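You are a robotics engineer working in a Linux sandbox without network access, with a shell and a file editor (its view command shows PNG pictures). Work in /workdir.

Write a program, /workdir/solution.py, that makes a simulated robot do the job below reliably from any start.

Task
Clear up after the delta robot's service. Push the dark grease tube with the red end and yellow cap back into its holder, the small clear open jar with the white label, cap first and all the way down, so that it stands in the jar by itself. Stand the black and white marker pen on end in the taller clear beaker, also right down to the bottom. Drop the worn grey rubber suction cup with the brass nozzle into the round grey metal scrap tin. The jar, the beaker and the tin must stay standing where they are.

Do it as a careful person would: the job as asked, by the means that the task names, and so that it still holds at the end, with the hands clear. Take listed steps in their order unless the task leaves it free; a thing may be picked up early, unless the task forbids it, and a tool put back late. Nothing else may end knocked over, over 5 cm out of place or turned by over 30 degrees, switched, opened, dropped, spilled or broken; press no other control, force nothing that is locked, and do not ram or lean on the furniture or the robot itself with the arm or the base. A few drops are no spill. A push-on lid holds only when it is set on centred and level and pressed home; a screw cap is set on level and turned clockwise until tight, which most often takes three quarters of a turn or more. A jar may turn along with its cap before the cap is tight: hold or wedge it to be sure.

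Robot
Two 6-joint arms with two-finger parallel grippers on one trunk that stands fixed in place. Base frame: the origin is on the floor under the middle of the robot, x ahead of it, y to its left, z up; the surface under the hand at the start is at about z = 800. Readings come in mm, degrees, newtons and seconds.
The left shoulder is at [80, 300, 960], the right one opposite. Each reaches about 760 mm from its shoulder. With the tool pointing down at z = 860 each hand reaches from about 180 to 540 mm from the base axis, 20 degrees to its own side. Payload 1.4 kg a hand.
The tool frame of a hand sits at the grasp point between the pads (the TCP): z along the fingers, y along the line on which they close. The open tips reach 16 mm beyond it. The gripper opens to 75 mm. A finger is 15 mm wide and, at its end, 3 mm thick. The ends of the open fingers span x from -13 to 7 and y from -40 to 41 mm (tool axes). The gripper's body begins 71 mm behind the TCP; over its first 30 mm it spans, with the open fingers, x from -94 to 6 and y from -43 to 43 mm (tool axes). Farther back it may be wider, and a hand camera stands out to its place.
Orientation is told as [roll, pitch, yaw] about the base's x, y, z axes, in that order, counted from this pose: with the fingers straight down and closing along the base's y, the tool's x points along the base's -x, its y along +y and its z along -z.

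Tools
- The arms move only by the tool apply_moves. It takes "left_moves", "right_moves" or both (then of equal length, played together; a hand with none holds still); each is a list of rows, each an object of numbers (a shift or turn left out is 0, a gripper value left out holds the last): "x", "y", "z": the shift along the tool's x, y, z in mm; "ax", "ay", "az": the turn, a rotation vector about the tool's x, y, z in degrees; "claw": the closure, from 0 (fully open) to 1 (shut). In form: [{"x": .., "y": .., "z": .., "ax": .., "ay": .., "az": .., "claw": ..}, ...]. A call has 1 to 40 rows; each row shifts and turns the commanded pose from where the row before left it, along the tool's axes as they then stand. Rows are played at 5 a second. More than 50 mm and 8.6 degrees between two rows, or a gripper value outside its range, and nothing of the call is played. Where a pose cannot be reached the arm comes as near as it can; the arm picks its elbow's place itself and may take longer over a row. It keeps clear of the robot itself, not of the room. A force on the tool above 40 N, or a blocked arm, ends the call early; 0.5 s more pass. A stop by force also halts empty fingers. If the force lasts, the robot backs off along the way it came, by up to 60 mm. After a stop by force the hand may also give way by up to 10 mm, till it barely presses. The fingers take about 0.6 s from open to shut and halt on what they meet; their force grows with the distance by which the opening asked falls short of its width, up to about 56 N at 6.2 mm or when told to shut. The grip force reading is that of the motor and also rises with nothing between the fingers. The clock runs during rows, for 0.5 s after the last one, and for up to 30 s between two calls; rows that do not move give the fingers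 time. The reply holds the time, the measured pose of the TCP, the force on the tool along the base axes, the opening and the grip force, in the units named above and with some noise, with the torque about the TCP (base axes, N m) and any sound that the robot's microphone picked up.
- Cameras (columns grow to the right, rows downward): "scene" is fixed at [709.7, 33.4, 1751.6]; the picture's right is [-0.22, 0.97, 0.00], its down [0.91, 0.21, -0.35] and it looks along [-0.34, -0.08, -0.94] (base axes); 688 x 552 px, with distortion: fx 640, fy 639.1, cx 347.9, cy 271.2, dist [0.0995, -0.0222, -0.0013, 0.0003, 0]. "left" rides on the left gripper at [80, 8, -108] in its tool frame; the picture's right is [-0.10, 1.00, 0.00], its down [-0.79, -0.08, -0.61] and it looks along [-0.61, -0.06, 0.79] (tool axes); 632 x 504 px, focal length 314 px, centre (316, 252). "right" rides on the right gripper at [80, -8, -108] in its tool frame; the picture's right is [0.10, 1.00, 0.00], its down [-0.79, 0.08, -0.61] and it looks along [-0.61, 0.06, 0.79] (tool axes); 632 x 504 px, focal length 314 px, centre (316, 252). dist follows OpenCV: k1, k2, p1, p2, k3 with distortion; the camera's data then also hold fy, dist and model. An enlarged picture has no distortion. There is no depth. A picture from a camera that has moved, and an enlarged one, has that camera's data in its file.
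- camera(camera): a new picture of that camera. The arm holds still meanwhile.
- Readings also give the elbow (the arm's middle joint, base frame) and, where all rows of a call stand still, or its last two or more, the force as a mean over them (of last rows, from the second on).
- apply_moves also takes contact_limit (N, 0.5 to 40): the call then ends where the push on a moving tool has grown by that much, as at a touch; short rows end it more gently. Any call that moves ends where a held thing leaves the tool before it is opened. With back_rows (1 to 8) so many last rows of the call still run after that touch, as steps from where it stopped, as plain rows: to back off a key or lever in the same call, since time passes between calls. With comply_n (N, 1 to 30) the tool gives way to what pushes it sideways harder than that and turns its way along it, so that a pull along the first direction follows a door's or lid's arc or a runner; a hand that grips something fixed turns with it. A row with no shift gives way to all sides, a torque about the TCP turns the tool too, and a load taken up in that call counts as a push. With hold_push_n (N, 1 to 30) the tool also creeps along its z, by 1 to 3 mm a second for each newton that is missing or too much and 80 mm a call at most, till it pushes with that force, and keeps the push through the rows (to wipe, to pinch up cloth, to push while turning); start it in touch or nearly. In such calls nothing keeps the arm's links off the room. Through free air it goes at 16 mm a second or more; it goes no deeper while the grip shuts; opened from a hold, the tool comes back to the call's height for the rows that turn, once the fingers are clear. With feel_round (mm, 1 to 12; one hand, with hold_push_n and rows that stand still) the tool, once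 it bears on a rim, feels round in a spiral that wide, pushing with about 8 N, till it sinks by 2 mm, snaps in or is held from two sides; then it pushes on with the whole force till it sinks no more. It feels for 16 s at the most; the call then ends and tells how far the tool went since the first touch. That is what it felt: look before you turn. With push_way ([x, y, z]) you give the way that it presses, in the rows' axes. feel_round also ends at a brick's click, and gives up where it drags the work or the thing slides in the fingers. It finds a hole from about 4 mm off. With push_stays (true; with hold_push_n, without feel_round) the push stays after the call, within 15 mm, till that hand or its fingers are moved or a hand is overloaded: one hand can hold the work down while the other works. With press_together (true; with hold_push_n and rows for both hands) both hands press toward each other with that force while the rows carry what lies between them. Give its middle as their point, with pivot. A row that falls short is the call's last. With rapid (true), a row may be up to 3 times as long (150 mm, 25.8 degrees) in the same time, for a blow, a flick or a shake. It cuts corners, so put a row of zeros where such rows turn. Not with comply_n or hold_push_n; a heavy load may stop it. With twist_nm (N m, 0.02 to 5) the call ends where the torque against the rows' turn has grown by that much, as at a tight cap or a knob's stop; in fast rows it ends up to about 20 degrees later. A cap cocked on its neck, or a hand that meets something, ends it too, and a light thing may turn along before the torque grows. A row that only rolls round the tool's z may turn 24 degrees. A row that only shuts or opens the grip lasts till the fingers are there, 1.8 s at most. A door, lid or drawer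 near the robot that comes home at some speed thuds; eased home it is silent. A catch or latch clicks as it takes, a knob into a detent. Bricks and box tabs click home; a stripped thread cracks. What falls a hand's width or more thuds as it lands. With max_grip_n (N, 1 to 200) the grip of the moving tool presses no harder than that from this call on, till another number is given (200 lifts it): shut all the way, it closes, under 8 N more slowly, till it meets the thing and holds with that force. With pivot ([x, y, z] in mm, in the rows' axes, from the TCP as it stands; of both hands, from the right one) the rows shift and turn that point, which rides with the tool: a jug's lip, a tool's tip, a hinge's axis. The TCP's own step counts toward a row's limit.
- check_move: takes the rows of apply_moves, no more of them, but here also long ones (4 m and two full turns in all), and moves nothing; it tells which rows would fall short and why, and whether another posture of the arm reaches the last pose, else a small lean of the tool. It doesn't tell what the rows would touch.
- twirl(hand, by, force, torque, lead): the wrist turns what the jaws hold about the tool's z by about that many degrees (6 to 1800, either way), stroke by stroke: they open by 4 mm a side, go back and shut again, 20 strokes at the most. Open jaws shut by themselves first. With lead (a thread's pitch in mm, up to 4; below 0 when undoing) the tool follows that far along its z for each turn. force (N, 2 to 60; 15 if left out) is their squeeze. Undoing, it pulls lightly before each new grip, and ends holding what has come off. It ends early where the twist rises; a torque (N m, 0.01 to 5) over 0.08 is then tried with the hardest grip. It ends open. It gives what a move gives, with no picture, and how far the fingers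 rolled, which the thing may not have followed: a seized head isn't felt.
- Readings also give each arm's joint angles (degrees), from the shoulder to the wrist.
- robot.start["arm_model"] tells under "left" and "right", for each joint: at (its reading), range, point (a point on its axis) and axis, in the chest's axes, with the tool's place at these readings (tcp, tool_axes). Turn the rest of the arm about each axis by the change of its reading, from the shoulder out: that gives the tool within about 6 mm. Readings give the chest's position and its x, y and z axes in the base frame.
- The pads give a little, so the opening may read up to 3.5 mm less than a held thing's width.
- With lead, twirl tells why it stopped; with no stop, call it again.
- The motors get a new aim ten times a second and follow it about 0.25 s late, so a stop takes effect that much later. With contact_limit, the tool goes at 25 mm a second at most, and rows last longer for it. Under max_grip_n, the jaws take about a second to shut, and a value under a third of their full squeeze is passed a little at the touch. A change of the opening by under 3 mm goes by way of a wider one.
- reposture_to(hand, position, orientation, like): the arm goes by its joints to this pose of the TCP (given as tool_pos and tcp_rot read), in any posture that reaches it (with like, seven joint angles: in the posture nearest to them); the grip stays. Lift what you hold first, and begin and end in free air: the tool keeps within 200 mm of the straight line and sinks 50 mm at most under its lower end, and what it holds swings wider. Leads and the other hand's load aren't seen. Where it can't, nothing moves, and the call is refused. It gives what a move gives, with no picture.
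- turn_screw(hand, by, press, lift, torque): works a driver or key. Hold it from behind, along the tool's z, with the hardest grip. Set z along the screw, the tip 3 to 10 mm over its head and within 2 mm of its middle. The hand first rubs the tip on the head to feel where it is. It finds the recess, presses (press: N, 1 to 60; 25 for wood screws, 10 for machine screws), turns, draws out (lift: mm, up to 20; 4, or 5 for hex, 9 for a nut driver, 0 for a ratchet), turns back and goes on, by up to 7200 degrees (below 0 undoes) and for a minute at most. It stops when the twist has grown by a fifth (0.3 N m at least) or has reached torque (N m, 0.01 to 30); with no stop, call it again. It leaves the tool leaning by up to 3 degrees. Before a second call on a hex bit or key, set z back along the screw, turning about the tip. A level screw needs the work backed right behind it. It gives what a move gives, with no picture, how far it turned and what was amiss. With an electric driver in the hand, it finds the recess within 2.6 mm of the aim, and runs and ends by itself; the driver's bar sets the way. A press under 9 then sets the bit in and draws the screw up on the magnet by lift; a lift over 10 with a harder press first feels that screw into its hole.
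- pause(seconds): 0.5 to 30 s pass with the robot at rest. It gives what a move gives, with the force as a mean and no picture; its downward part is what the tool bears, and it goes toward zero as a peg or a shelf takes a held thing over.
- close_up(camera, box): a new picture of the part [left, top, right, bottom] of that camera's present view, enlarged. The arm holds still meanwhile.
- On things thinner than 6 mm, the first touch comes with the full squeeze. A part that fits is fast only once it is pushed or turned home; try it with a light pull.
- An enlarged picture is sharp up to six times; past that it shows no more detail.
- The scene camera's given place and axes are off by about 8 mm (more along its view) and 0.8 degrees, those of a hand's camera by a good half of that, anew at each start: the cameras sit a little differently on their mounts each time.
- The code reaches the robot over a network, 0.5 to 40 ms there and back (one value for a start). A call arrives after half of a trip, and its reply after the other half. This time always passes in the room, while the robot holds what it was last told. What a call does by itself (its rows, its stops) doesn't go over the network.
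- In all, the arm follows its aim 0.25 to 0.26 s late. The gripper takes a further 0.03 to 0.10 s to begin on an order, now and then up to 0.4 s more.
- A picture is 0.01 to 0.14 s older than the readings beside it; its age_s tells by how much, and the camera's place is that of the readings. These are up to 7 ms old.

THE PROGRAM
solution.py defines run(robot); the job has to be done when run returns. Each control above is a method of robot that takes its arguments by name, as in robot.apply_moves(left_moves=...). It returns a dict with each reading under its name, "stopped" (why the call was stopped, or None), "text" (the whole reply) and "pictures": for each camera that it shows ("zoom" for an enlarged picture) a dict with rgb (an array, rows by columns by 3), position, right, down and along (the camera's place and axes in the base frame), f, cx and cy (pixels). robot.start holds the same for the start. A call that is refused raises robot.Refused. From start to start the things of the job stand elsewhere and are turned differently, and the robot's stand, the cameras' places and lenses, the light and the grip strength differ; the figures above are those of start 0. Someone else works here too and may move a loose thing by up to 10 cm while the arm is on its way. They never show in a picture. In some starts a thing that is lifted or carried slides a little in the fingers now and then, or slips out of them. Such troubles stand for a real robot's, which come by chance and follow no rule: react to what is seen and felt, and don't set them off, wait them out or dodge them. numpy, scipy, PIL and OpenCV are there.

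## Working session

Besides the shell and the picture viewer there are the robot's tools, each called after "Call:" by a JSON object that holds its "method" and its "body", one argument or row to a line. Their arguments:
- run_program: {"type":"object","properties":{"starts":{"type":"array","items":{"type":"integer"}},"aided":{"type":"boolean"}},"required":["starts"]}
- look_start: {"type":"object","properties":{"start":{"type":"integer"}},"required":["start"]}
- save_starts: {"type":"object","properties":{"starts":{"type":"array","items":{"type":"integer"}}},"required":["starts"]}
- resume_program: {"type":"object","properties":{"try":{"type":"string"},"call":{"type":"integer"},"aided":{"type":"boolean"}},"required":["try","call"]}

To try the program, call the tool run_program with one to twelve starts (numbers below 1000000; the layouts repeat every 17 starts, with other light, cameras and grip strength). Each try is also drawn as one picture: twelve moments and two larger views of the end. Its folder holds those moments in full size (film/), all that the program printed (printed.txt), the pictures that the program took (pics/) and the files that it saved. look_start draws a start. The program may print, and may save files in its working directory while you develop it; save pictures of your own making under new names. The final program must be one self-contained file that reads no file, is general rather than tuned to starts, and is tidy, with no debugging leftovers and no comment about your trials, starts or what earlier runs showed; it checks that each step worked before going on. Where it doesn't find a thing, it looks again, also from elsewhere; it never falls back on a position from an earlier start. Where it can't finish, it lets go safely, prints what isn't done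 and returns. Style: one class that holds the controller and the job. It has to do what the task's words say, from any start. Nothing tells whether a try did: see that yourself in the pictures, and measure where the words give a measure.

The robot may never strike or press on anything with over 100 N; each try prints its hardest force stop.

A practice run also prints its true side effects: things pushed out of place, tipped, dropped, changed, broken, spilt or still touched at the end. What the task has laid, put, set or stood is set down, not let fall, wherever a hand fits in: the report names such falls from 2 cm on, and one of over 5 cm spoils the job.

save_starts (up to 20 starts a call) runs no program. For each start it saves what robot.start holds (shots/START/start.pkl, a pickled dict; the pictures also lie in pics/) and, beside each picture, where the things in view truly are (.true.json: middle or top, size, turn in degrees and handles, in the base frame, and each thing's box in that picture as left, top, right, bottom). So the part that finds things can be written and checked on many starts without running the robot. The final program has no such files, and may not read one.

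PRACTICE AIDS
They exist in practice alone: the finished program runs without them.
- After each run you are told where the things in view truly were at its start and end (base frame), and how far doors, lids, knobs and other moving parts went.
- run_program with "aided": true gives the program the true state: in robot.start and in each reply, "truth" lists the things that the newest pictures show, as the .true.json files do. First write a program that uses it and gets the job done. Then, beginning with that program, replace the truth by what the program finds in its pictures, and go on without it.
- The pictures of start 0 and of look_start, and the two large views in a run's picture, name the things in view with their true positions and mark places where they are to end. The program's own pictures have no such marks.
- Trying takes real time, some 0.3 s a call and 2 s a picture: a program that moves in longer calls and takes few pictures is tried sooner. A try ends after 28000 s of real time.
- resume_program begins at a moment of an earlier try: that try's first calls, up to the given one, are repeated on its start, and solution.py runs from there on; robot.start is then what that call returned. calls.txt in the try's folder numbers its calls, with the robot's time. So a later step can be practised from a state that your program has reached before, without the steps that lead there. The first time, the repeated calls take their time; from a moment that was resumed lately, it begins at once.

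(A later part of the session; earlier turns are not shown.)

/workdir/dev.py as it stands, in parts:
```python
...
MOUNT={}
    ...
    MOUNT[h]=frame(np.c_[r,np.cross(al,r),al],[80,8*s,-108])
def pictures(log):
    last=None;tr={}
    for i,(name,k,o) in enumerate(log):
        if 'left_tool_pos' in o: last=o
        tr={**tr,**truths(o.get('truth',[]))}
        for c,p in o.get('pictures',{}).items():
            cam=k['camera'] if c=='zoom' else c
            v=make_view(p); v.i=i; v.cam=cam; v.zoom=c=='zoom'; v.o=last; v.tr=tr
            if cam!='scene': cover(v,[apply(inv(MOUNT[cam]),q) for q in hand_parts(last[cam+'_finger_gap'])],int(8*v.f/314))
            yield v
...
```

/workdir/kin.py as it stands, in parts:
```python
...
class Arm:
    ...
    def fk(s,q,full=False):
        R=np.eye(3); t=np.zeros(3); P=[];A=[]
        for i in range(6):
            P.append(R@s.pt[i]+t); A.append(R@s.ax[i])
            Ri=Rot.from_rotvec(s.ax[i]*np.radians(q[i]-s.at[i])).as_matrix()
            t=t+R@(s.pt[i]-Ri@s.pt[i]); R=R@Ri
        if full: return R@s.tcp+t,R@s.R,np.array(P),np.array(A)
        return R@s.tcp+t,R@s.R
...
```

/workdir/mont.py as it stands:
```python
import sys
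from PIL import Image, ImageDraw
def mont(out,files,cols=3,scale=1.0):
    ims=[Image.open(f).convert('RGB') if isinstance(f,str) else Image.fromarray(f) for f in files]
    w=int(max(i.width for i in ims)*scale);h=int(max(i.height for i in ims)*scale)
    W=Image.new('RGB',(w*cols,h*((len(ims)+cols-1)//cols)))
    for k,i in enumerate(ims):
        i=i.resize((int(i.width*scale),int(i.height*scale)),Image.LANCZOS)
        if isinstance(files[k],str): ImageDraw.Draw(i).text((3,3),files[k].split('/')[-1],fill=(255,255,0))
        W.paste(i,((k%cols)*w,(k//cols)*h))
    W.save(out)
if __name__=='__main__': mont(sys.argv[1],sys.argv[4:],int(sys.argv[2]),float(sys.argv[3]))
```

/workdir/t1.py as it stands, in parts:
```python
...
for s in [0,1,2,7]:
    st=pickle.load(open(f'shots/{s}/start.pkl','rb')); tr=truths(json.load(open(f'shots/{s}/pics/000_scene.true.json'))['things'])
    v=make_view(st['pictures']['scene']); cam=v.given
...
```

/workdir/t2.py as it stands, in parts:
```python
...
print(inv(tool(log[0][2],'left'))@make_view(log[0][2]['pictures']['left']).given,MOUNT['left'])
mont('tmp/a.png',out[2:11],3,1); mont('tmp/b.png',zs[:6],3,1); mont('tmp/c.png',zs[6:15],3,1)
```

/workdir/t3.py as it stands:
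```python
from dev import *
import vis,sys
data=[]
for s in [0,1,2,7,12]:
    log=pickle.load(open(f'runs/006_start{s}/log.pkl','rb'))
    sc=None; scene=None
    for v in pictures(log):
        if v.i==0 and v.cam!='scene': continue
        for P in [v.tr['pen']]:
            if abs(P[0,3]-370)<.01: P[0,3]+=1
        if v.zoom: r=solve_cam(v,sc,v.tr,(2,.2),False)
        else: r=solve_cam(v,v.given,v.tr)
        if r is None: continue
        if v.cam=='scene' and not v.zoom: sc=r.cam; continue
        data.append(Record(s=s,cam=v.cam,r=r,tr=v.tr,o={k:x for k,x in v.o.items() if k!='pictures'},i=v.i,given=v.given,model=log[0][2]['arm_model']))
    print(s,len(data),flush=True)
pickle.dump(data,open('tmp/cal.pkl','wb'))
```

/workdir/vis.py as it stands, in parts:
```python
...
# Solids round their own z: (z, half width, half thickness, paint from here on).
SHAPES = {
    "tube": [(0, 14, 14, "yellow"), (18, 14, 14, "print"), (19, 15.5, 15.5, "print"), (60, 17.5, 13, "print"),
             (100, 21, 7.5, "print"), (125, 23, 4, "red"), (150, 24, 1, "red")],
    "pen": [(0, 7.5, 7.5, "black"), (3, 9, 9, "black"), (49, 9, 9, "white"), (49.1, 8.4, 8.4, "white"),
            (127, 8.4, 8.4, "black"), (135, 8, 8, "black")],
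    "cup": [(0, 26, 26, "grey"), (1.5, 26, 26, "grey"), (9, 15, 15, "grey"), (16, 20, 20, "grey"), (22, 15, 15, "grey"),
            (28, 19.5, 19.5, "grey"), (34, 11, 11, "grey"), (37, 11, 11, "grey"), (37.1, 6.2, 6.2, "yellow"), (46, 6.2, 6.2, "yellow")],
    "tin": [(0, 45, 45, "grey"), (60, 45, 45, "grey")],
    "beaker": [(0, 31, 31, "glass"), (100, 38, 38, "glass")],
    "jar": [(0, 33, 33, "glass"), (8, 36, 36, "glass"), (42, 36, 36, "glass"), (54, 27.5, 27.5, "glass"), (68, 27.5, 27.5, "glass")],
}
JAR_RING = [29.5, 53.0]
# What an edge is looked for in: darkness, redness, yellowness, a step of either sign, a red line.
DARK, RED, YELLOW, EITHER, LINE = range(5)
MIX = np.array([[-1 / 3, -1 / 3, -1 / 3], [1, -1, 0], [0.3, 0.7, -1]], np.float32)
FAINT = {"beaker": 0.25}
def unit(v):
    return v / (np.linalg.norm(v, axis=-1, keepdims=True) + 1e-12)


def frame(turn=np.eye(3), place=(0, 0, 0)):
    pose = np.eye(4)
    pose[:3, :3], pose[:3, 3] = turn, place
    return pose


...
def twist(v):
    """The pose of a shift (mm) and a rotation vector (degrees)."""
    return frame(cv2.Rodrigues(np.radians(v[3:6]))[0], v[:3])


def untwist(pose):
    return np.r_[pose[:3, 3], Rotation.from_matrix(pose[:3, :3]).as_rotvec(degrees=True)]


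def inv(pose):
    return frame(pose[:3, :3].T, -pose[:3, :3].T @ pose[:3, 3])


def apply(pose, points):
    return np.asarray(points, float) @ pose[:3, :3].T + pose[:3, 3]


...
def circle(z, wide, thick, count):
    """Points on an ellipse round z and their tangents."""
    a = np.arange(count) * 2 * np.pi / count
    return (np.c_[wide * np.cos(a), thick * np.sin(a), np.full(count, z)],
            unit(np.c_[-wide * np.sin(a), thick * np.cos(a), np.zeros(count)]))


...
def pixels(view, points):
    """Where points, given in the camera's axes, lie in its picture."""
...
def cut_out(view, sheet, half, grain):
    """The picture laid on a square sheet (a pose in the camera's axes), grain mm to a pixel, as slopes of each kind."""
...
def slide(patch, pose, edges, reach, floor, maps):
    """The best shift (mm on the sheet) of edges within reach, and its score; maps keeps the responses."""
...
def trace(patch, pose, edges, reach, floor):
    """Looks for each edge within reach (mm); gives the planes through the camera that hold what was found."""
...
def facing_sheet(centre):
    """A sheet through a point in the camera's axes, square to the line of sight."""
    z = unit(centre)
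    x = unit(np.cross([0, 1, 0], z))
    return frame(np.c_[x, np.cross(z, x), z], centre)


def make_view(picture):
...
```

```bash
cd /workdir; python3 - <<'E'
import re
s=open('vis.py').read()
a=s.index('SHAPES = {'); b=s.index('# What an edge')
s=s[:a]+'''SHAPES = {
    "tube": [(0, 14.1, 14.1, "yellow"), (19, 14.1, 14.1, "print"), (20, 15.3, 15.3, "print"), (60, 17, 14, "print"),
             (100, 21, 7.5, "print"), (125, 22.6, 3.7, "red"), (150, 24, 0.8, "red")],
    "pen": [(0, 7.1, 7.1, "black"), (3, 9, 9, "black"), (48.7, 8.8, 8.8, "white"), (48.8, 8.4, 8.4, "white"),
            (127.2, 8.2, 8.2, "black"), (135, 8, 8, "black")],
    "cup": [(0, 26, 26, "grey"), (1, 26, 26, "grey"), (9, 15, 15, "grey"), (15.3, 20, 20, "grey"), (22, 15, 15, "grey"),
            (27.2, 19.5, 19.5, "grey"), (34, 11, 11, "grey"), (36.5, 11, 11, "grey"), (36.6, 6.1, 6.1, "yellow"),
            (46, 5.8, 5.8, "yellow")],
    "tin": [(0, 44.1, 44.1, "grey"), (60, 44.4, 44.4, "grey")],
    "beaker": [(0, 30.7, 30.7, "glass"), (99.5, 38, 38, "glass")],
    "jar": [(0, 33, 33, "glass"), (8, 36, 36, "glass"), (42, 36, 36, "glass"), (54, 27.5, 27.5, "glass"),
            (68, 27.5, 27.5, "glass")],
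}
JAR_RING = (29.1, 52.5)
'''+s[b:]
open('vis.py','w').write(s)
E
python3 t3.py >/dev/null; cat > t5.py <<'E'
from dev import *
from kin import Arm
data=pickle.load(open('tmp/cal.pkl','rb'))
def info(d):
    B=[]
    for n,o in d.r.obs.items():
        X=apply(inv(d.r.cam)@d.tr[n],o.points); B.append(np.c_[o.planes,np.cross(X,o.planes)*np.pi/180]*(o.fit*np.sqrt(o.weights*20)/o.sd)[:,None])
    B=np.concatenate(B); return np.linalg.cholesky(B.T@B+1e-6*np.eye(6)).T
def torque(arm,q):
    p,R,P,A=arm.fk(q,True)
    ms=[(1.4,(P[1]+P[2])/2,1),(1.0,(P[2]+P[3])/2,2),(0.45,P[4],3),(0.4,P[5],4),(0.7,p+R@[-40,0,-85],5)]
    return np.array([sum(np.cross((c-P[j])/1000,[0,0,-9.81*m])@A[j] for m,c,l in ms if l>=j) for j in range(6)])
if __name__=='__main__':
  for s in [0,1,2,7,12]:
    for h in ['left','right']:
        ds=[d for d in data if d.s==s and d.cam==h and len(d.r.obs)>=2]
        arm=Arm(ds[0].model[h]); Q=[np.array(d.o[h+'_joint angles'])[[0,1,3,4,5,6]] for d in ds]; L=[info(d) for d in ds]; TQ=[torque(arm,q) for q in Q]
        def err(x,k,mode):
            q=Q[k]; p0,R0_=arm.fk(q); dq=x[6:12].copy()
            if mode>=1: dq+=x[12:18]*TQ[k]
            if mode>=2: dq+=x[18:24]*np.tanh(TQ[k]/0.1)
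            if mode>=3: dq+=x[24:30]*(q-arm.at)/57.3
            p,R=arm.fk(q+dq)
            cam=frame(R,p)@inv(frame(R0_,p0))@ds[k].given@twist(x[:6])
            return untwist(inv(ds[k].r.cam)@cam)
        for mode in range(4):
            S=np.r_[[4.5]*3,[.45]*3,[2]*6,[.3,.3,.3,1,2,2],[.5]*6,[1]*6]
            r=least_squares(lambda x:np.concatenate([L[k]@err(x,k,mode) for k in range(len(ds))]+[x/S]),np.zeros(30),loss='soft_l1',f_scale=2)
            E=np.array([err(r.x,k,mode) for k in range(len(ds))])
            print(s,h,len(ds),mode,'cost %.0f'%r.cost,'mad',np.median(np.abs(E),0),'' if mode!=1 else f'\n      mount {r.x[:6]} off {r.x[6:12]} comp {r.x[12:18]}')
E
python3 t5.py
```

```text
0 left 20 0 cost 553 mad [1.89 1.44 1.27 0.21 0.22 0.08] 
0 left 20 1 cost 478 mad [1.15 1.4  1.27 0.21 0.19 0.11] 
      mount [ 1.88 -5.78 -8.13 -0.17 -0.39 -0.28] off [-0.4   1.4  -4.51  2.73  0.33  0.02] comp [ 0.   -0.03  0.46 -0.02  0.17 -0.25]
0 left 20 2 cost 478 mad [1.17 1.39 1.3  0.22 0.19 0.11] 
0 left 20 3 cost 357 mad [1.11 1.32 1.07 0.19 0.16 0.16] 
0 right 20 0 cost 542 mad [2.78 1.81 1.92 0.39 0.4  0.18] 
0 right 20 1 cost 449 mad [1.63 1.79 1.05 0.35 0.32 0.17] 
      mount [ 3.29  1.93 -9.64 -0.36 -0.24 -0.25] off [ 0.08 -0.27  2.67 -2.11 -0.43 -0.17] comp [ 0.    0.03 -0.2  -0.24 -1.18  1.5 ]
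0 right 20 2 cost 445 mad [1.52 1.71 1.06 0.36 0.33 0.18] 
0 right 20 3 cost 433 mad [2.01 1.48 0.87 0.37 0.39 0.16] 
1 left 20 0 cost 589 mad [1.17 1.29 1.16 0.31 0.23 0.16] 
1 left 20 1 cost 524 mad [1.74 1.24 0.65 0.25 0.18 0.13] 
      mount [ 2.58  3.15  3.39 -0.29  0.19  0.24] off [ 0.05  0.21 -5.22  1.63  0.95 -1.46] comp [ 0.    0.03  0.72 -0.4   0.04 -6.61]
1 left 20 2 cost 518 mad [1.81 1.24 0.66 0.23 0.17 0.16] 
1 left 20 3 cost 444 mad [1.58 1.5  0.64 0.19 0.19 0.2 ] 
1 right 20 0 cost 480 mad [0.94 1.8  0.49 0.25 0.16 0.15] 
1 right 20 1 cost 462 mad [1.22 1.72 0.51 0.27 0.17 0.16] 
      mount [ 0.06  4.2   4.09 -0.08  0.21  0.07] off [-0.74  0.25  0.66  0.52 -0.56  1.57] comp [-0.    0.03 -0.15  0.44  0.15 -2.98]
1 right 20 2 cost 461 mad [1.24 1.68 0.49 0.27 0.17 0.15] 
1 right 20 3 cost 414 mad [1.09 1.81 0.47 0.25 0.15 0.22] 
2 left 20 0 cost 863 mad [2.4  2.14 1.09 0.37 0.36 0.36] 
2 left 20 1 cost 593 mad [1.56 2.43 1.06 0.39 0.29 0.15] 
      mount [ 3.2  -1.52 -1.2  -0.59  0.12  0.1 ] off [-0.4   2.55 -4.85  3.08  0.4  -2.47] comp [-0.   -0.08  0.47 -0.08 -0.48  2.33]
2 left 20 2 cost 544 mad [1.46 2.93 1.19 0.38 0.29 0.15] 
2 left 20 3 cost 464 mad [1.55 2.84 1.18 0.4  0.24 0.21] 
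2 right 20 0 cost 481 mad [2.22 2.35 1.13 0.33 0.28 0.2 ] 
2 right 20 1 cost 352 mad [2.13 2.4  1.11 0.33 0.3  0.19] 
      mount [ 2.46  3.4  -7.47  0.1  -0.09 -0.31] off [-0.42 -0.69  1.32 -1.41 -1.51 -0.49] comp [ 0.    0.06 -0.09  0.01  0.83  6.74]
2 right 20 2 cost 323 mad [2.03 2.14 1.02 0.28 0.28 0.19] 
2 right 20 3 cost 316 mad [2.31 2.16 1.14 0.34 0.3  0.17] 
7 left 20 0 cost 448 mad [1.36 1.22 1.65 0.19 0.16 0.18] 
7 left 20 1 cost 356 mad [1.12 1.58 0.83 0.28 0.15 0.15] 
      mount [-1.83  0.22 -0.41  0.05  0.25  0.03] off [ 1.01 -1.12 -0.28 -0.76  2.71  2.36] comp [ 0.    0.08  0.15  0.07  0.34 -1.25]
7 left 20 2 cost 328 mad [0.82 1.9  0.72 0.28 0.15 0.17] 
7 left 20 3 cost 305 mad [0.64 2.19 0.84 0.24 0.1  0.18] 
7 right 20 0 cost 1449 mad [1.95 4.15 2.45 0.23 0.22 0.14] 
7 right 20 1 cost 1254 mad [2.58 3.96 2.18 0.45 0.24 0.18] 
      mount [-0.32  2.45 -1.38 -0.42 -0.04  0.03] off [ 0.39  3.51 -1.19  3.45  2.5   1.62] comp [-0.   -0.04 -0.34  1.39 -0.45  1.58]
7 right 20 2 cost 1248 mad [2.96 3.98 2.25 0.44 0.25 0.21] 
7 right 20 3 cost 996 mad [3.25 4.54 1.64 0.55 0.39 0.26] 
12 left 20 0 cost 752 mad [1.55 1.89 1.19 0.25 0.19 0.2 ] 
12 left 20 1 cost 689 mad [1.88 1.94 0.99 0.35 0.26 0.13] 
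      mount [-0.49 -5.38  3.58  0.12 -0.18 -0.22] off [-0.34  1.93  0.25  1.59  0.82  0.97] comp [ 0.   -0.04 -0.26  1.11 -0.19  1.04]
12 left 20 2 cost 680 mad [1.8  2.05 1.04 0.37 0.25 0.14] 
12 left 20 3 cost 584 mad [2.02 2.13 1.57 0.43 0.16 0.11] 
12 right 19 0 cost 441 mad [1.26 1.39 1.42 0.13 0.17 0.12] 
12 right 19 1 cost 275 mad [1.17 1.73 0.89 0.2  0.15 0.13] 
      mount [  1.79   3.57 -19.89  -0.29  -0.24  -0.31] off [ 0.18 -1.81  1.73 -2.3  -0.47 -2.1 ] comp [-0.    0.08  0.01 -0.19 -0.18  1.31]
12 right 19 2 cost 274 mad [1.11 1.65 0.91 0.21 0.16 0.12] 
12 right 19 3 cost 253 mad [1.26 1.61 0.64 0.22 0.16 0.13] 
```

```bash
cd /workdir; cat > t6.py <<'E'
from t5 import *
allr=[]
for s in [0,1,2,7,12]:
    log=pickle.load(open(f'runs/006_start{s}/log.pkl','rb'))
    for h in ['left','right']:
        ds=[d for d in data if d.s==s and d.cam==h and len(d.r.obs)>=3]
        arm=Arm(ds[0].model[h]); J=lambda o:np.array(o[h+'_joint angles'])[[0,1,3,4,5,6]]
        Q=[J(d.o) for d in ds]; L=[info(d) for d in ds]; TQ=[torque(arm,q) for q in Q]
        prev=[[J(o) for n,k,o in log[:d.i-1] if 'time' in o][-1] for d in ds]
        D=[np.sign(q-p) for q,p in zip(Q,prev)]
        def err(x,k,mode,extra=np.zeros(6)):
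            q=Q[k]; p0,R0_=arm.fk(q); dq=x[6:12]+extra+x[12:18]*TQ[k]
            if mode==1: dq+=x[18:24]*D[k]
            if mode==2: dq+=x[18:24]*np.sin(np.radians(q))+x[24:30]*np.cos(np.radians(q))
            p,R=arm.fk(q+dq)
            if mode==3:
                T=twist(np.r_[0,0,0,x[18:21]]); c=arm.pt[0]; p=apply(T,p-c)+c+x[21:24]; R=T[:3,:3]@R
            cam=frame(R,p)@inv(frame(R0_,p0))@ds[k].given@twist(x[:6])
            return untwist(inv(ds[k].r.cam)@cam)
        out=f'{s} {h} {len(ds)}'
        for mode in range(4):
            S=np.r_[[4.5,4.5,9],[.45]*3,[2]*6,[.3,.3,.3,1,2,2],[1]*12]
            if mode==3: S[21:24]=5
            r=least_squares(lambda x:np.concatenate([L[k]@err(x,k,mode) for k in range(len(ds))]+[x/S]),np.zeros(30),loss='soft_l1',f_scale=2)
            out+=' | %d %.0f'%(mode,r.cost)
            if mode==1: out+=str(r.x[18:24])
            if mode==0:
                x0=r.x
                dq=np.array([least_squares(lambda e:np.r_[L[k]@err(x0,k,0,e),e/1.0],np.zeros(6)).x for k in range(len(ds))])
                allr.append(dq)
        print(out,'dq sd',dq.std(0))
        if (s,h) in [(7,'right'),(2,'left')]: print(np.c_[np.array(Q),dq,np.array(D)].round(1))
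print(np.corrcoef(np.concatenate(allr).T))
E
python3 t6.py
```

```text
0 left 19 | 0 438 | 1 212[-0.17  0.01  0.    0.   -0.03  0.04] | 2 306 | 3 284 dq sd [0.4  0.39 0.49 0.33 0.46 0.27]
0 right 16 | 0 359 | 1 200[-0.16  0.07 -0.06 -0.05 -0.02 -0.06] | 2 313 | 3 210 dq sd [0.51 0.34 0.47 0.36 0.54 0.35]
1 left 18 | 0 485 | 1 288[-0.19 -0.02 -0.01 -0.04 -0.04 -0.06] | 2 403 | 3 270 dq sd [0.35 0.47 0.52 0.35 0.38 0.31]
1 right 19 | 0 441 | 1 275[-0.16 -0.09 -0.02 -0.04 -0.06 -0.01] | 2 388 | 3 236 dq sd [0.31 0.21 0.35 0.3  0.46 0.25]
2 left 15 | 0 456 | 1 233[-0.25 -0.11 -0.1  -0.06 -0.21 -0.15] | 2 273 | 3 185 dq sd [0.24 0.44 1.13 1.17 0.34 0.26]
[[ 53.1 -13.5 116.3  39.2 101.4  37.1  -0.4  -0.2   0.5  -0.4  -0.2  -0.5   1.    1.   -1.   -1.    1.    1. ]
 [ 56.8  28.5  59.3  78.9  96.1  71.3  -0.8  -0.1   0.4  -0.2  -0.3  -0.8   1.    1.   -1.    1.   -1.    1. ]
 [ 45.   -3.6  97.9  60.8  95.7  60.1  -0.2  -0.    0.3  -0.4  -0.2  -0.3  -1.   -1.    1.   -1.   -1.   -1. ]
 [ 48.9  20.4  70.9  59.6  95.5  40.1  -0.5   0.5  -0.8   0.7  -0.2  -0.3   1.    1.   -1.   -1.   -1.   -1. ]
 [ 33.4  -2.2 112.8  28.6 103.7  -3.    0.    0.1  -0.1  -0.1  -0.4   0.   -1.   -1.    1.   -1.    1.   -1. ]
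 [ 37.6  10.6  91.7  38.4 106.7  -0.1  -0.1   0.5  -1.    0.8  -0.7  -0.   -1.   -1.    1.   -1.    1.    1. ]
 [ 36.3  20.6  78.7  40.1  83.3  25.6  -0.1   0.9  -1.8   1.4  -0.4  -0.1  -1.    1.   -1.    1.   -1.    1. ]
 [ 15.5 -17.3 116.   47.8  68.1 -84.6  -0.3  -0.1   0.8  -1.   -0.4  -0.1  -1.   -1.    1.    1.   -1.   -1. ]
 [ 21.6  19.8  80.1  59.4  81.7 -61.5  -0.3   0.5  -0.8   0.6  -0.4   0.    1.    1.   -1.    1.    1.    1. ]
 [ 34.6 -15.2 126.2  19.7  77.5  25.4   0.1  -0.    0.   -0.   -0.2  -0.1  -1.   -1.    1.   -1.   -1.    1. ]
 [ 20.8  -3.4 102.2  55.6  72.3 -80.9  -0.   -0.2   0.5  -0.5  -0.2   0.1  -1.    1.   -1.    1.   -1.   -1. ]
 [  4.7 -32.3 130.8  46.2  77.2 -16.6  -0.2  -0.7   3.2  -3.8  -1.3   0.   -1.   -1.    1.   -1.    1.   -1. ]
 [ 42.6 -19.  126.7  22.7  97.8 -36.5  -0.5  -0.3   0.8  -0.9  -0.7  -0.5  -1.   -1.   -1.    1.   -1.    1. ]
 [ 58.3 -19.9 125.   24.8 103.3  31.4  -0.2  -0.5   1.1  -0.9  -0.   -0.5   1.   -1.   -1.    1.    1.    1. ]
 [ 43.3  22.7  74.3  61.5  89.1  12.1   0.1   0.6  -1.    0.8   0.2   0.   -1.    1.   -1.    1.   -1.   -1. ]]
2 right 19 | 0 335 | 1 297[-0.06  0.07  0.03 -0.01 -0.06 -0.04] | 2 289 | 3 241 dq sd [0.34 0.59 0.99 0.75 0.41 0.33]
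7 left 18 | 0 275 | 1 166[-0.13 -0.    0.02 -0.02 -0.05 -0.01] | 2 248 | 3 231 dq sd [0.34 0.48 0.54 0.37 0.45 0.19]
7 right 20 | 0 1254 | 1 1151[-0.11 -0.13  0.04  0.12 -0.04 -0.06] | 2 842 | 3 627 dq sd [0.53 0.79 1.25 1.13 0.42 0.5 ]
[[  2.3  -3.2 107.8  33.2  61.4 -49.2   1.   -1.8   2.2  -1.9   0.7   1.    1.    1.   -1.   -1.   -1.   -1. ]
 [ 33.   44.9  33.   77.9 102.7  24.3  -0.    0.8   0.3   0.6  -0.1   0.    1.    1.   -1.    1.    1.    1. ]
 [ 24.8  -5.1 106.4  60.8  81.1  19.7   0.5   0.3  -0.2  -0.1   0.4   0.5  -1.   -1.    1.   -1.   -1.   -1. ]
 [ 44.6  -5.7 108.9  40.3 102.5  27.4  -0.6   0.1   0.5  -0.9  -0.5  -0.6   1.   -1.    1.   -1.    1.    1. ]
 [ 30.7  -4.3 104.4  42.2  96.3  10.3  -0.2   0.6  -0.4  -0.4  -0.7  -0.4  -1.    1.   -1.    1.   -1.   -1. ]
 [ 32.6  10.8  88.7  66.8  92.4  -0.9   0.1   0.7  -1.2   1.    0.3   0.4   1.    1.   -1.    1.   -1.   -1. ]
 [ 30.   23.5  72.4  68.1  86.8 -12.3   0.6   0.7  -1.9   1.5   0.6   0.5  -1.    1.   -1.    1.   -1.   -1. ]
 [ 42.4  -4.7 103.7  47.5  88.4  17.8  -0.5   0.2   0.1  -0.2  -0.2  -0.5   1.   -1.    1.   -1.    1.    1. ]
 [ 41.2  -8.2 121.2  13.7  98.3   1.1   0.3  -1.2   2.1  -1.6   0.3   0.1  -1.   -1.    1.   -1.    1.   -1. ]
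 [ 37.6   8.2  87.6  73.2  86.7   0.1  -0.3   0.4  -0.9   1.1   0.1  -0.5  -1.    1.   -1.    1.   -1.   -1. ]
 [ 23.8  17.7  74.   63.3  85.9 -57.8   0.4  -1.5   1.5  -0.9   0.4   0.3  -1.    1.   -1.   -1.   -1.   -1. ]
 [ 35.4 -41.2 132.8  37.1  94.   33.8  -0.4   0.6   1.5  -2.7  -0.5  -0.3   1.   -1.    1.   -1.    1.    1. ]
 [ 47.4  -7.1 111.9  42.1  97.7  -7.7  -0.9  -0.3   1.   -0.7  -0.6  -0.8   1.    1.   -1.    1.    1.   -1. ]
 [ 31.9  -9.2 110.3  46.3 110.2  -9.6   0.2   0.2   0.9  -1.4  -0.3   0.   -1.   -1.   -1.    1.    1.   -1. ]
 [  8.8  -9.8 113.4  30.9  71.2  10.1   0.7   1.   -0.8  -0.5  -0.1   0.3  -1.   -1.    1.   -1.   -1.    1. ]
 [  7.1 -16.2 117.9  36.1  58.3 -55.8   0.9  -0.4   1.2  -1.5   0.6   0.7  -1.   -1.    1.    1.   -1.   -1. ]
 [ 50.7  -6.4 106.1  60.2  96.6 -24.5  -0.6  -0.5   1.1  -0.3   0.1  -0.5   1.    1.   -1.    1.    1.    1. ]
 [ 47.2   6.9 100.3  41.8 113.9  23.1  -0.1  -0.3   1.1  -1.4  -0.1  -0.4  -1.    1.   -1.   -1.    1.    1. ]
 [ 38.7 -13.1 117.8  40.4  80.1  -5.2  -0.6  -0.2   0.9  -0.5  -0.3  -0.8  -1.   -1.    1.   -1.   -1.   -1. ]
 [ 34.1  20.2  72.1  69.9  84.5  28.1   0.    1.1  -2.4   1.5   0.2  -0.1  -1.    1.   -1.    1.    1.    1. ]]
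12 left 19 | 0 678 | 1 498[-0.17 -0.16 -0.09 -0.   -0.09 -0.07] | 2 545 | 3 273 dq sd [0.44 0.67 1.22 0.96 0.5  0.44]
12 right 19 | 0 271 | 1 219[-0.1   0.04  0.02  0.02 -0.03 -0.03] | 2 243 | 3 229 dq sd [0.29 0.47 0.7  0.53 0.31 0.23]
[[ 1.   -0.08  0.01  0.01  0.86  0.82]
 [-0.08  1.   -0.87  0.67 -0.13 -0.08]
 [ 0.01 -0.87  1.   -0.92  0.02  0.02]
 [ 0.01  0.67 -0.92  1.    0.08  0.01]
 [ 0.86 -0.13  0.02  0.08  1.    0.69]
 [ 0.82 -0.08  0.02  0.01  0.69  1.  ]]
```

```bash
cd /workdir; cat > t7.py <<'E'
from t5 import *
from scipy.optimize import minimize
sets=[]
def skew(v): return np.array([[0,-v[2],v[1]],[v[2],0,-v[0]],[-v[1],v[0],0]])
k=np.pi/180
for s in [0,1,2,7,12]:
    log=pickle.load(open(f'runs/006_start{s}/log.pkl','rb'))
    for h in ['left','right']:
        ds=[d for d in data if d.s==s and d.cam==h and len(d.r.obs)>=3]
        arm=Arm(ds[0].model[h]); Jq=lambda o:np.array(o[h+'_joint angles'])[[0,1,3,4,5,6]]
        Y=[];G={};N=[];loc={}
        for d in ds:
            q=Jq(d.o); p,R,P,A=arm.fk(q,True); C=d.given; Rc=C[:3,:3]; tq=torque(arm,q)
            D=np.sign(q-[Jq(o) for n,_,o in log[:d.i-1] if 'time' in o][-1])
            def tw(pt,Rj): return np.block([[Rc.T@Rj,-k*Rc.T@skew(C[:3,3]-pt)@Rj],[np.zeros((3,3)),Rc.T@Rj]])
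            Rj=np.eye(3); T=[]
            for j in range(6):
                T.append(tw(P[j],Rj)); Rj=Rj@Rotation.from_rotvec(arm.ax[j]*np.radians(q[j]-arm.at[j])).as_matrix()
            S=np.array([T[j][:,3:]@arm.ax[j] for j in range(6)]).T
            g=dict(mount=np.diag([4.5,4.5,9,.45,.45,.45]),off12=S[:,:2],off=S[:,2:],t0=T[0][:,:3],r0=T[0][:,3:],t=np.hstack([t[:,:3] for t in T[1:]]),r=np.hstack([t[:,3:] for t in T[1:]]),
                   comp=(S*tq)[:,1:3],compw=(S*tq)[:,3:],back1=(S*D)[:,:1],back=(S*D)[:,1:],gain=S*(q-arm.at)/57.3)
            for a,b in g.items(): G.setdefault(a,[]).append(b)
            for a,b in dict(lt=tw(p,np.eye(3))[:,:3],lr=tw(p,np.eye(3))[:,3:]).items(): loc.setdefault(a,[]).append(b@b.T)
            Y.append(untwist(inv(C)@d.r.cam)); L=info(d); N.append(np.linalg.inv(L.T@L))
        from scipy.linalg import block_diag
        K={a:np.vstack(b)@np.vstack(b).T for a,b in G.items()}; K.update({a:block_diag(*b) for a,b in loc.items()}); K['meas']=block_diag(*N)
        sets.append((np.concatenate(Y),K))
for drop in [[],['comp','compw','back1','back','gain'],['comp','compw','back','gain'],['comp','compw','back1','back','gain','t','r','t0','r0']]:
    keys=[a for a in sets[0][1] if a not in drop]
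    def nll(z):
        c=0
        for y,K in sets:
            M=sum(np.exp(2*v)*K[a] for a,v in zip(keys,z)); Lc=np.linalg.cholesky(M); c+=np.log(np.diag(Lc)).sum()+.5*(np.linalg.solve(Lc,y)**2).sum()
        return c
    r=minimize(nll,np.full(len(keys),-.5),method='L-BFGS-B',bounds=[(-5,3)]*len(keys)); print(round(r.fun),{a:round(float(np.exp(v)),2) for a,v in zip(keys,r.x)})
E
python3 t7.py
cat > t8.py <<'E'
from dev import *
from mont import mont
F=np.array([(6,20,-52),(6,12.5,-30),(6,5.5,-6),(5,3,14),(4.5,1.5,16),(-3,0,16),(-22,0,-4),(-35,0.5,-17)],float)
def finger_edges(F,gap,eye,n=4):
    P=[];T=[];W=[]
    for side in (1,-1):
        line=(F+[0,gap/2,0])*[1,side,1]
        for i in range(len(F)-1):
            for s in (np.arange(n)+.5)/n:
                P.append(line[i]*(1-s)+line[i+1]*s); T.append((line[i+1]-line[i])*side); w=np.zeros(len(F)); w[i]=1-s; w[i+1]=s; W.append(w)
    P=np.array(P); A=unit(np.cross(np.array(T),P-eye))
    return (P,-A,np.zeros(len(P),int),np.full(len(P),1/len(P))),np.array(W)
views=[]
for s in range(37):
    st=pickle.load(open(f'shots/{s}/start.pkl','rb'))
    for h in ('left','right'):
        v=make_view(st['pictures'][h]); v.h=h; v.gap=st[h+'_finger_gap']; v.x=None; views.append(v)
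S=np.array([4.5,4.5,9,.45,.45,.45])
for outer in range(6):
    A=[];B=[]
    for v in views:
        M=MOUNT[v.h]; e,W=finger_edges(F,v.gap,M[:3,3])
        p=cut_out(v,facing_sheet(apply(inv(M),[0,0,-10])),90,0.5)
        if v.x is None or outer==2:
            best=[]
            for dz in range(-24,25,6):
                T=frame(place=[0,0,dz])@inv(M); d,sc=slide(p,T,e,16,0.12,{}); best.append((sc,-(p.sheet[:3,:3]@d+[0,0,dz])))
            v.x=np.r_[max(best,key=lambda b:b[0])[1],0,0,0]
        for reach in (3,1.5):
            o=trace(p,inv(M@twist(v.x)),e,reach,0.12)
            v.x=least_squares(lambda x:np.r_[(apply(inv(M@twist(x)),o.points)*o.planes).sum(1)*o.fit/0.4,x/S],v.x,loss='soft_l1').x
        T=inv(M@twist(v.x)); r=(apply(T,o.points)*o.planes).sum(1); m=o.planes@T[:3,:3]; m[len(m)//2:,1]*=-1
        w=o.fit/np.sqrt(1+(r/.4)**2); A.append((W[:,:,None]*m[:,None]).reshape(len(r),-1)*w[:,None]); B.append(-r*w); v.sc=o.fit.mean(); v.r=np.median(np.abs(r)); v.e=e
    A=np.concatenate(A);B=np.concatenate(B); pr=np.tile([3,.5,1.],len(F)); pr[3*5:]=np.tile([.5,3,1],3)
    F+=np.linalg.solve(A.T@A+np.diag(pr**2),A.T@B).reshape(-1,3)
    X=np.array([v.x for v in views]); mean=np.mean([MOUNT[v.h][:3,:3]@v.x[:3] for v in views],0)
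    print(outer,X.mean(0),X.std(0),np.min([v.sc for v in views]),np.mean([v.r for v in views]),mean)
print(F.round(1).tolist()); print([(v.h,v.x[:3].round(1)) for v in [views[2*s+i] for s in (0,1,2,7,12) for i in (0,1)]])
out=[]
for v in views[:4]:
    im=cv2.resize(np.clip(v.rgb*170,0,255).astype(np.uint8),None,fx=2,fy=2)
    for u in pixels(v,apply(inv(MOUNT[v.h]@twist(v.x)),v.e[0])): cv2.circle(im,tuple(np.round(u*2+.5).astype(int)),2,(0,255,0),-1)
    out.append(im[350:800,200:1100])
mont('tmp/a.png',out,2,.8)
E
python3 t8.py
```

```text
110 {'mount': 0.6, 'off12': 0.02, 'off': 1.73, 't0': 6.36, 'r0': 0.56, 't': 0.69, 'r': 0.03, 'comp': 0.28, 'compw': 0.76, 'back1': 0.12, 'back': 0.03, 'gain': 0.01, 'lt': 0.78, 'lr': 0.01, 'meas': 1.63}
251 {'mount': 0.64, 'off12': 0.74, 'off': 1.7, 't0': 6.31, 'r0': 0.51, 't': 1.7, 'r': 0.06, 'lt': 0.97, 'lr': 0.12, 'meas': 1.64}
161 {'mount': 0.66, 'off12': 0.95, 'off': 1.83, 't0': 6.27, 'r0': 0.58, 't': 1.28, 'r': 0.06, 'back1': 0.12, 'lt': 0.87, 'lr': 0.02, 'meas': 1.76}
475 {'mount': 0.7, 'off12': 0.89, 'off': 1.53, 'lt': 1.76, 'lr': 0.16, 'meas': 1.85}
0 [ 7.06 -5.58 -2.32  0.    0.1   0.  ] [ 9.19  6.11 11.64  0.16  0.17  0.14] 0.04324236013782693 1.012724054919672 [5.74 6.84 1.57]
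1 [ 7.21 -5.19 -1.82  0.    0.11  0.06] [ 9.2   5.89 11.48  0.17  0.19  0.42] 0.034500210967247966 0.8770744120910108 [5.14 6.99 1.73]
2 [ 7.94 -6.55 -3.55  0.02  0.12 -0.01] [ 7.58  6.55 13.56  0.13  0.2   0.19] 0.03679328444216975 1.0120506797742124 [7.44 7.79 1.2 ]
3 [ 7.95 -6.21 -3.57  0.01  0.14  0.01] [ 7.74  7.1  14.23  0.13  0.25  0.18] 0.042096001748321156 0.9736734133765155 [7.2  7.84 0.98]
4 [ 7.96 -6.26 -3.47  0.01  0.13  0.04] [ 7.73  7.83 14.33  0.13  0.18  0.21] 0.04244949350957789 0.8515805288675818 [7.18 7.87 1.08]
5 [ 7.95 -6.24 -3.38  0.01  0.1  -0.  ] [ 7.8   8.68 14.49  0.13  0.15  0.23] 0.042580201083933227 0.8923298502990583 [7.11 7.87 1.14]
[[6.0, 20.2, -52.0], [6.0, 11.9, -30.1], [6.0, 4.1, -6.6], [5.0, 5.5, 12.7], [4.5, 2.3, 16.0], [-3.6, -0.2, 16.1], [-21.8, -0.2, -4.1], [-33.7, 0.6, -17.3]]
[('left', array([ -3.3, -12.4, -18.4])), ('right', array([ -5. , -10.7,  -2.8])), ('left', array([10.6, -0.7,  2.3])), ('right', array([  3. , -12.4, -29.8])), ('left', array([11.5, -3.7,  7. ])), ('right', array([16.4, -1.1, -0. ])), ('left', array([ -6.4, -13. , -12.2])), ('right', array([-11.4,  -1.1, -13.2])), ('left', array([12.4, -5.5,  8.2])), ('right', array([13. ,  1.1, -3. ]))]
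```

View /workdir/tmp/a.png

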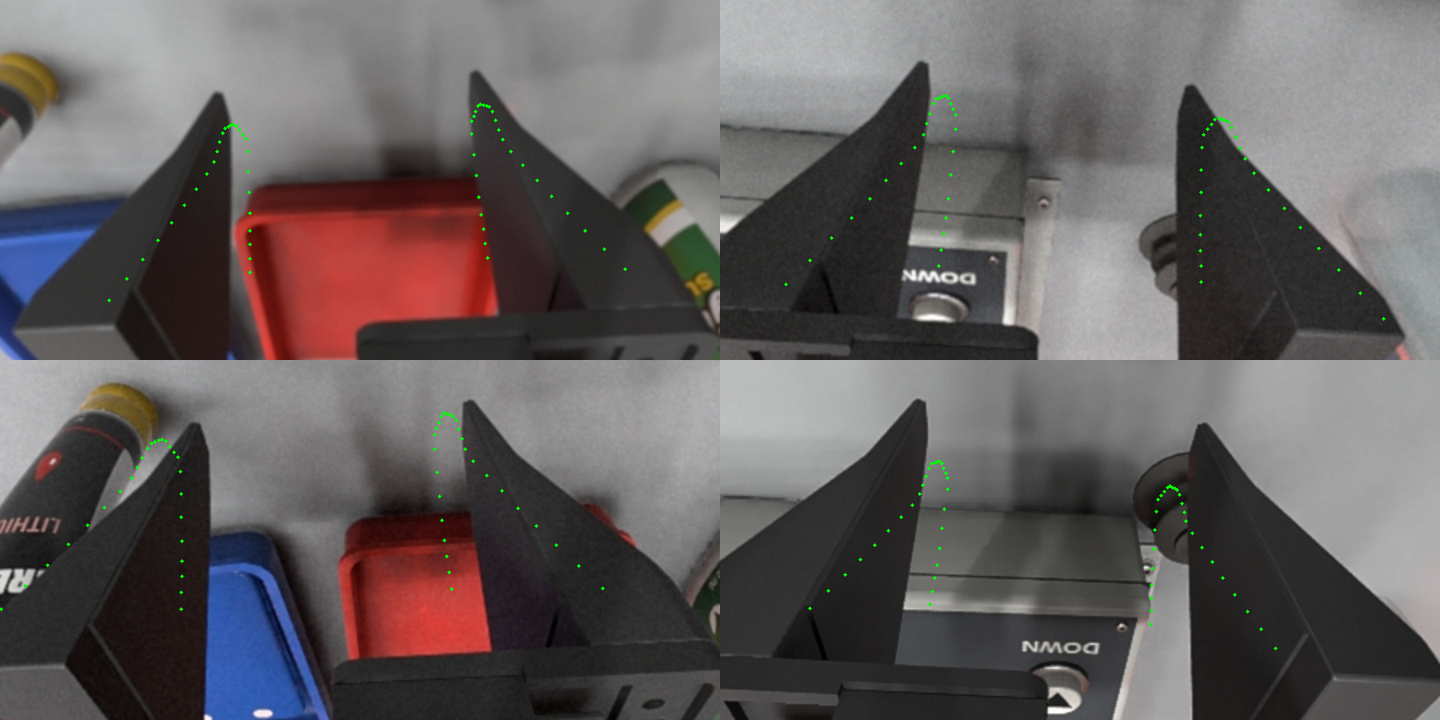

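```bash
cd /workdir; sed -i 's/return (P,-A,/return (P,A,/' t8.py; python3 t8.py; cat > t9.py <<'E'
exec(open('t7.py').read().split('for drop in')[0].replace("sets.append((np.concatenate(Y),K))","sets.append((np.concatenate(Y),K,{a:np.vstack(b) for a,b in G.items()}))"))
hp={'mount': 0.8, 'off12': 0.8, 'off': 1.73, 't0': 6.36, 'r0': 0.56, 't': 0.69, 'r': 0.03, 'comp': 0.28, 'compw': 0.76, 'back1': 0.12, 'back': 0.03, 'gain': 0.01, 'lt': 0.78, 'lr': 0.01, 'meas': 1.63}
for y,K,G in sets:
    al=np.linalg.solve(sum(hp[a]**2*K[a] for a in hp),y)
    print(*[f"{a} {(hp[a]**2*G[a].T@al).round(2 if 'comp' in a else 1)}" for a in ['t0','r0','off12','off','comp','compw']],(hp['mount']**2*G['mount'].T@al*4.5)[:3]*[1,1,2])
E
python3 t9.py
```

```text
0 [0.52 5.35 0.62 1.67 0.04 0.01] [2.31 2.64 5.74 0.38 0.17 0.26] 0.7572267196399513 0.20126376157005102 [-4.57  0.5  -2.78]
1 [0.56 4.83 0.8  1.49 0.02 0.  ] [2.37 2.57 5.73 0.31 0.15 0.26] 0.7552727224939572 0.1096979731100392 [-4.27  0.53 -2.32]
2 [0.59 4.36 0.9  1.3  0.01 0.  ] [2.39 2.56 5.73 0.3  0.15 0.27] 0.7776139958699441 0.0880393978634696 [-3.97  0.56 -1.95]
3 [ 0.6   3.97  0.98  1.13  0.01 -0.  ] [2.39 2.56 5.73 0.28 0.15 0.27] 0.7845507706007006 0.06886687479813433 [-3.7   0.57 -1.65]
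4 [ 0.6   3.58  1.05  0.96  0.01 -0.  ] [2.39 2.57 5.73 0.28 0.15 0.27] 0.7859640010532171 0.0549589108869036 [-3.45  0.57 -1.36]
5 [ 0.6   3.21  1.12  0.8   0.01 -0.  ] [2.39 2.57 5.73 0.27 0.16 0.27] 0.7897710546963158 0.049325061584422535 [-3.19  0.57 -1.08]
[[6.1, 21.7, -52.0], [6.1, 12.4, -28.8], [5.1, 7.0, -12.7], [5.2, 2.5, 14.3], [4.4, 0.2, 15.1], [-6.1, 0.0, 14.8], [-20.2, -0.2, -2.4], [-33.9, 0.8, -17.2]]
[('left', array([-0.1, -0.6, -8.1])), ('right', array([ 2.6,  0.7, -2.4])), ('left', array([3.6, 5.4, 1.1])), ('right', array([0.7, 5.9, 5.6])), ('left', array([ 1.5,  2.5, -1.1])), ('right', array([ 0.7,  5.2, -2.6])), ('left', array([-1. ,  1.5,  0.7])), ('right', array([ 4.1,  7.5, -1.9])), ('left', array([-2. , -2.2,  5. ])), ('right', array([-1.1,  4.7, -9.8]))]
t0 [ 6.3 -1.1  1.8] r0 [0.1 0.2 0.1] off12 [-0.1  0.1] off [0.  1.5 0.1 0.1] comp [0.01 0.01] compw [ 0.21  0.55 -0.19] [ 0.18 -3.67 -9.8 ]
t0 [-3.   0.9 -1.3] r0 [-0.2 -1.2 -0.1] off12 [-0.2  0.4] off [ 0.4 -1.6 -0.7 -0.2] comp [0.04 0.08] compw [-0.2   0.39 -0.13] [ 2.47  0.24 -5.62]
t0 [ 2.1 -4.1  1.6] r0 [-0.  -1.2  0. ] off12 [-0.   0.5] off [ 0.1  0.2  0.9 -1.4] comp [0.06 0.07] compw [ 0.29  0.83 -0.02] [4.05 2.41 0.14]
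t0 [ 3.5 -2.4  1. ] r0 [-0.1 -0.8 -0.1] off12 [-0.2  0.3] off [-0.1  0.4 -0.7  1.9] comp [0.05 0.12] compw [0.07 0.71 0.06] [-0.15  3.79  4.07]
t0 [12.3 -0.3  0.7] r0 [-0.7 -1.4  0. ] off12 [-0.   0.8] off [ 0.8  2.   0.1 -1.9] comp [0.05 0.05] compw [0.28 1.21 0.16] [ 1.89 -0.44 -1.5 ]
t0 [-4.8 -2.6 -0.2] r0 [-0.4 -0.6 -0.1] off12 [-0.3  0.4] off [ 0.2 -1.4 -1.5 -0.4] comp [ 0.01 -0.07] compw [0.21 1.04 0.22] [ 0.81  3.07 -3.46]
t0 [-4.1 -2.8  2.4] r0 [ 0.1 -0.5 -0.1] off12 [0.3 0.3] off [ 0.3 -1.4  2.4  2.1] comp [0.03 0.06] compw [-0.06  0.43  0.04] [-1.67  0.15 -1.97]
t0 [ 18.8   1.5 -14.2] r0 [-0.6 -0.5  0.2] off12 [0.4 0.3] off [3.4 5.2 1.8 2. ] comp [ 0.1 -1.1] compw [ 1.84  0.35 -0.  ] [ 3.8   5.12 -5.41]
t0 [12.3  2.3  1.4] r0 [ 0.  -0.8 -0.1] off12 [0.3 0. ] off [1.2 2.  0.6 1.7] comp [0.05 0.06] compw [-0.17  0.61 -0.  ] [-1.96 -3.96  2.1 ]
t0 [-7.3 -0.8 -0.6] r0 [-0.2 -0.6 -0. ] off12 [-0.1 -0. ] off [-0.7 -2.  -0.5 -2.2] comp [0.03 0.15] compw [-0.07  0.6  -0.14] [ -0.97   3.23 -16.02]
```

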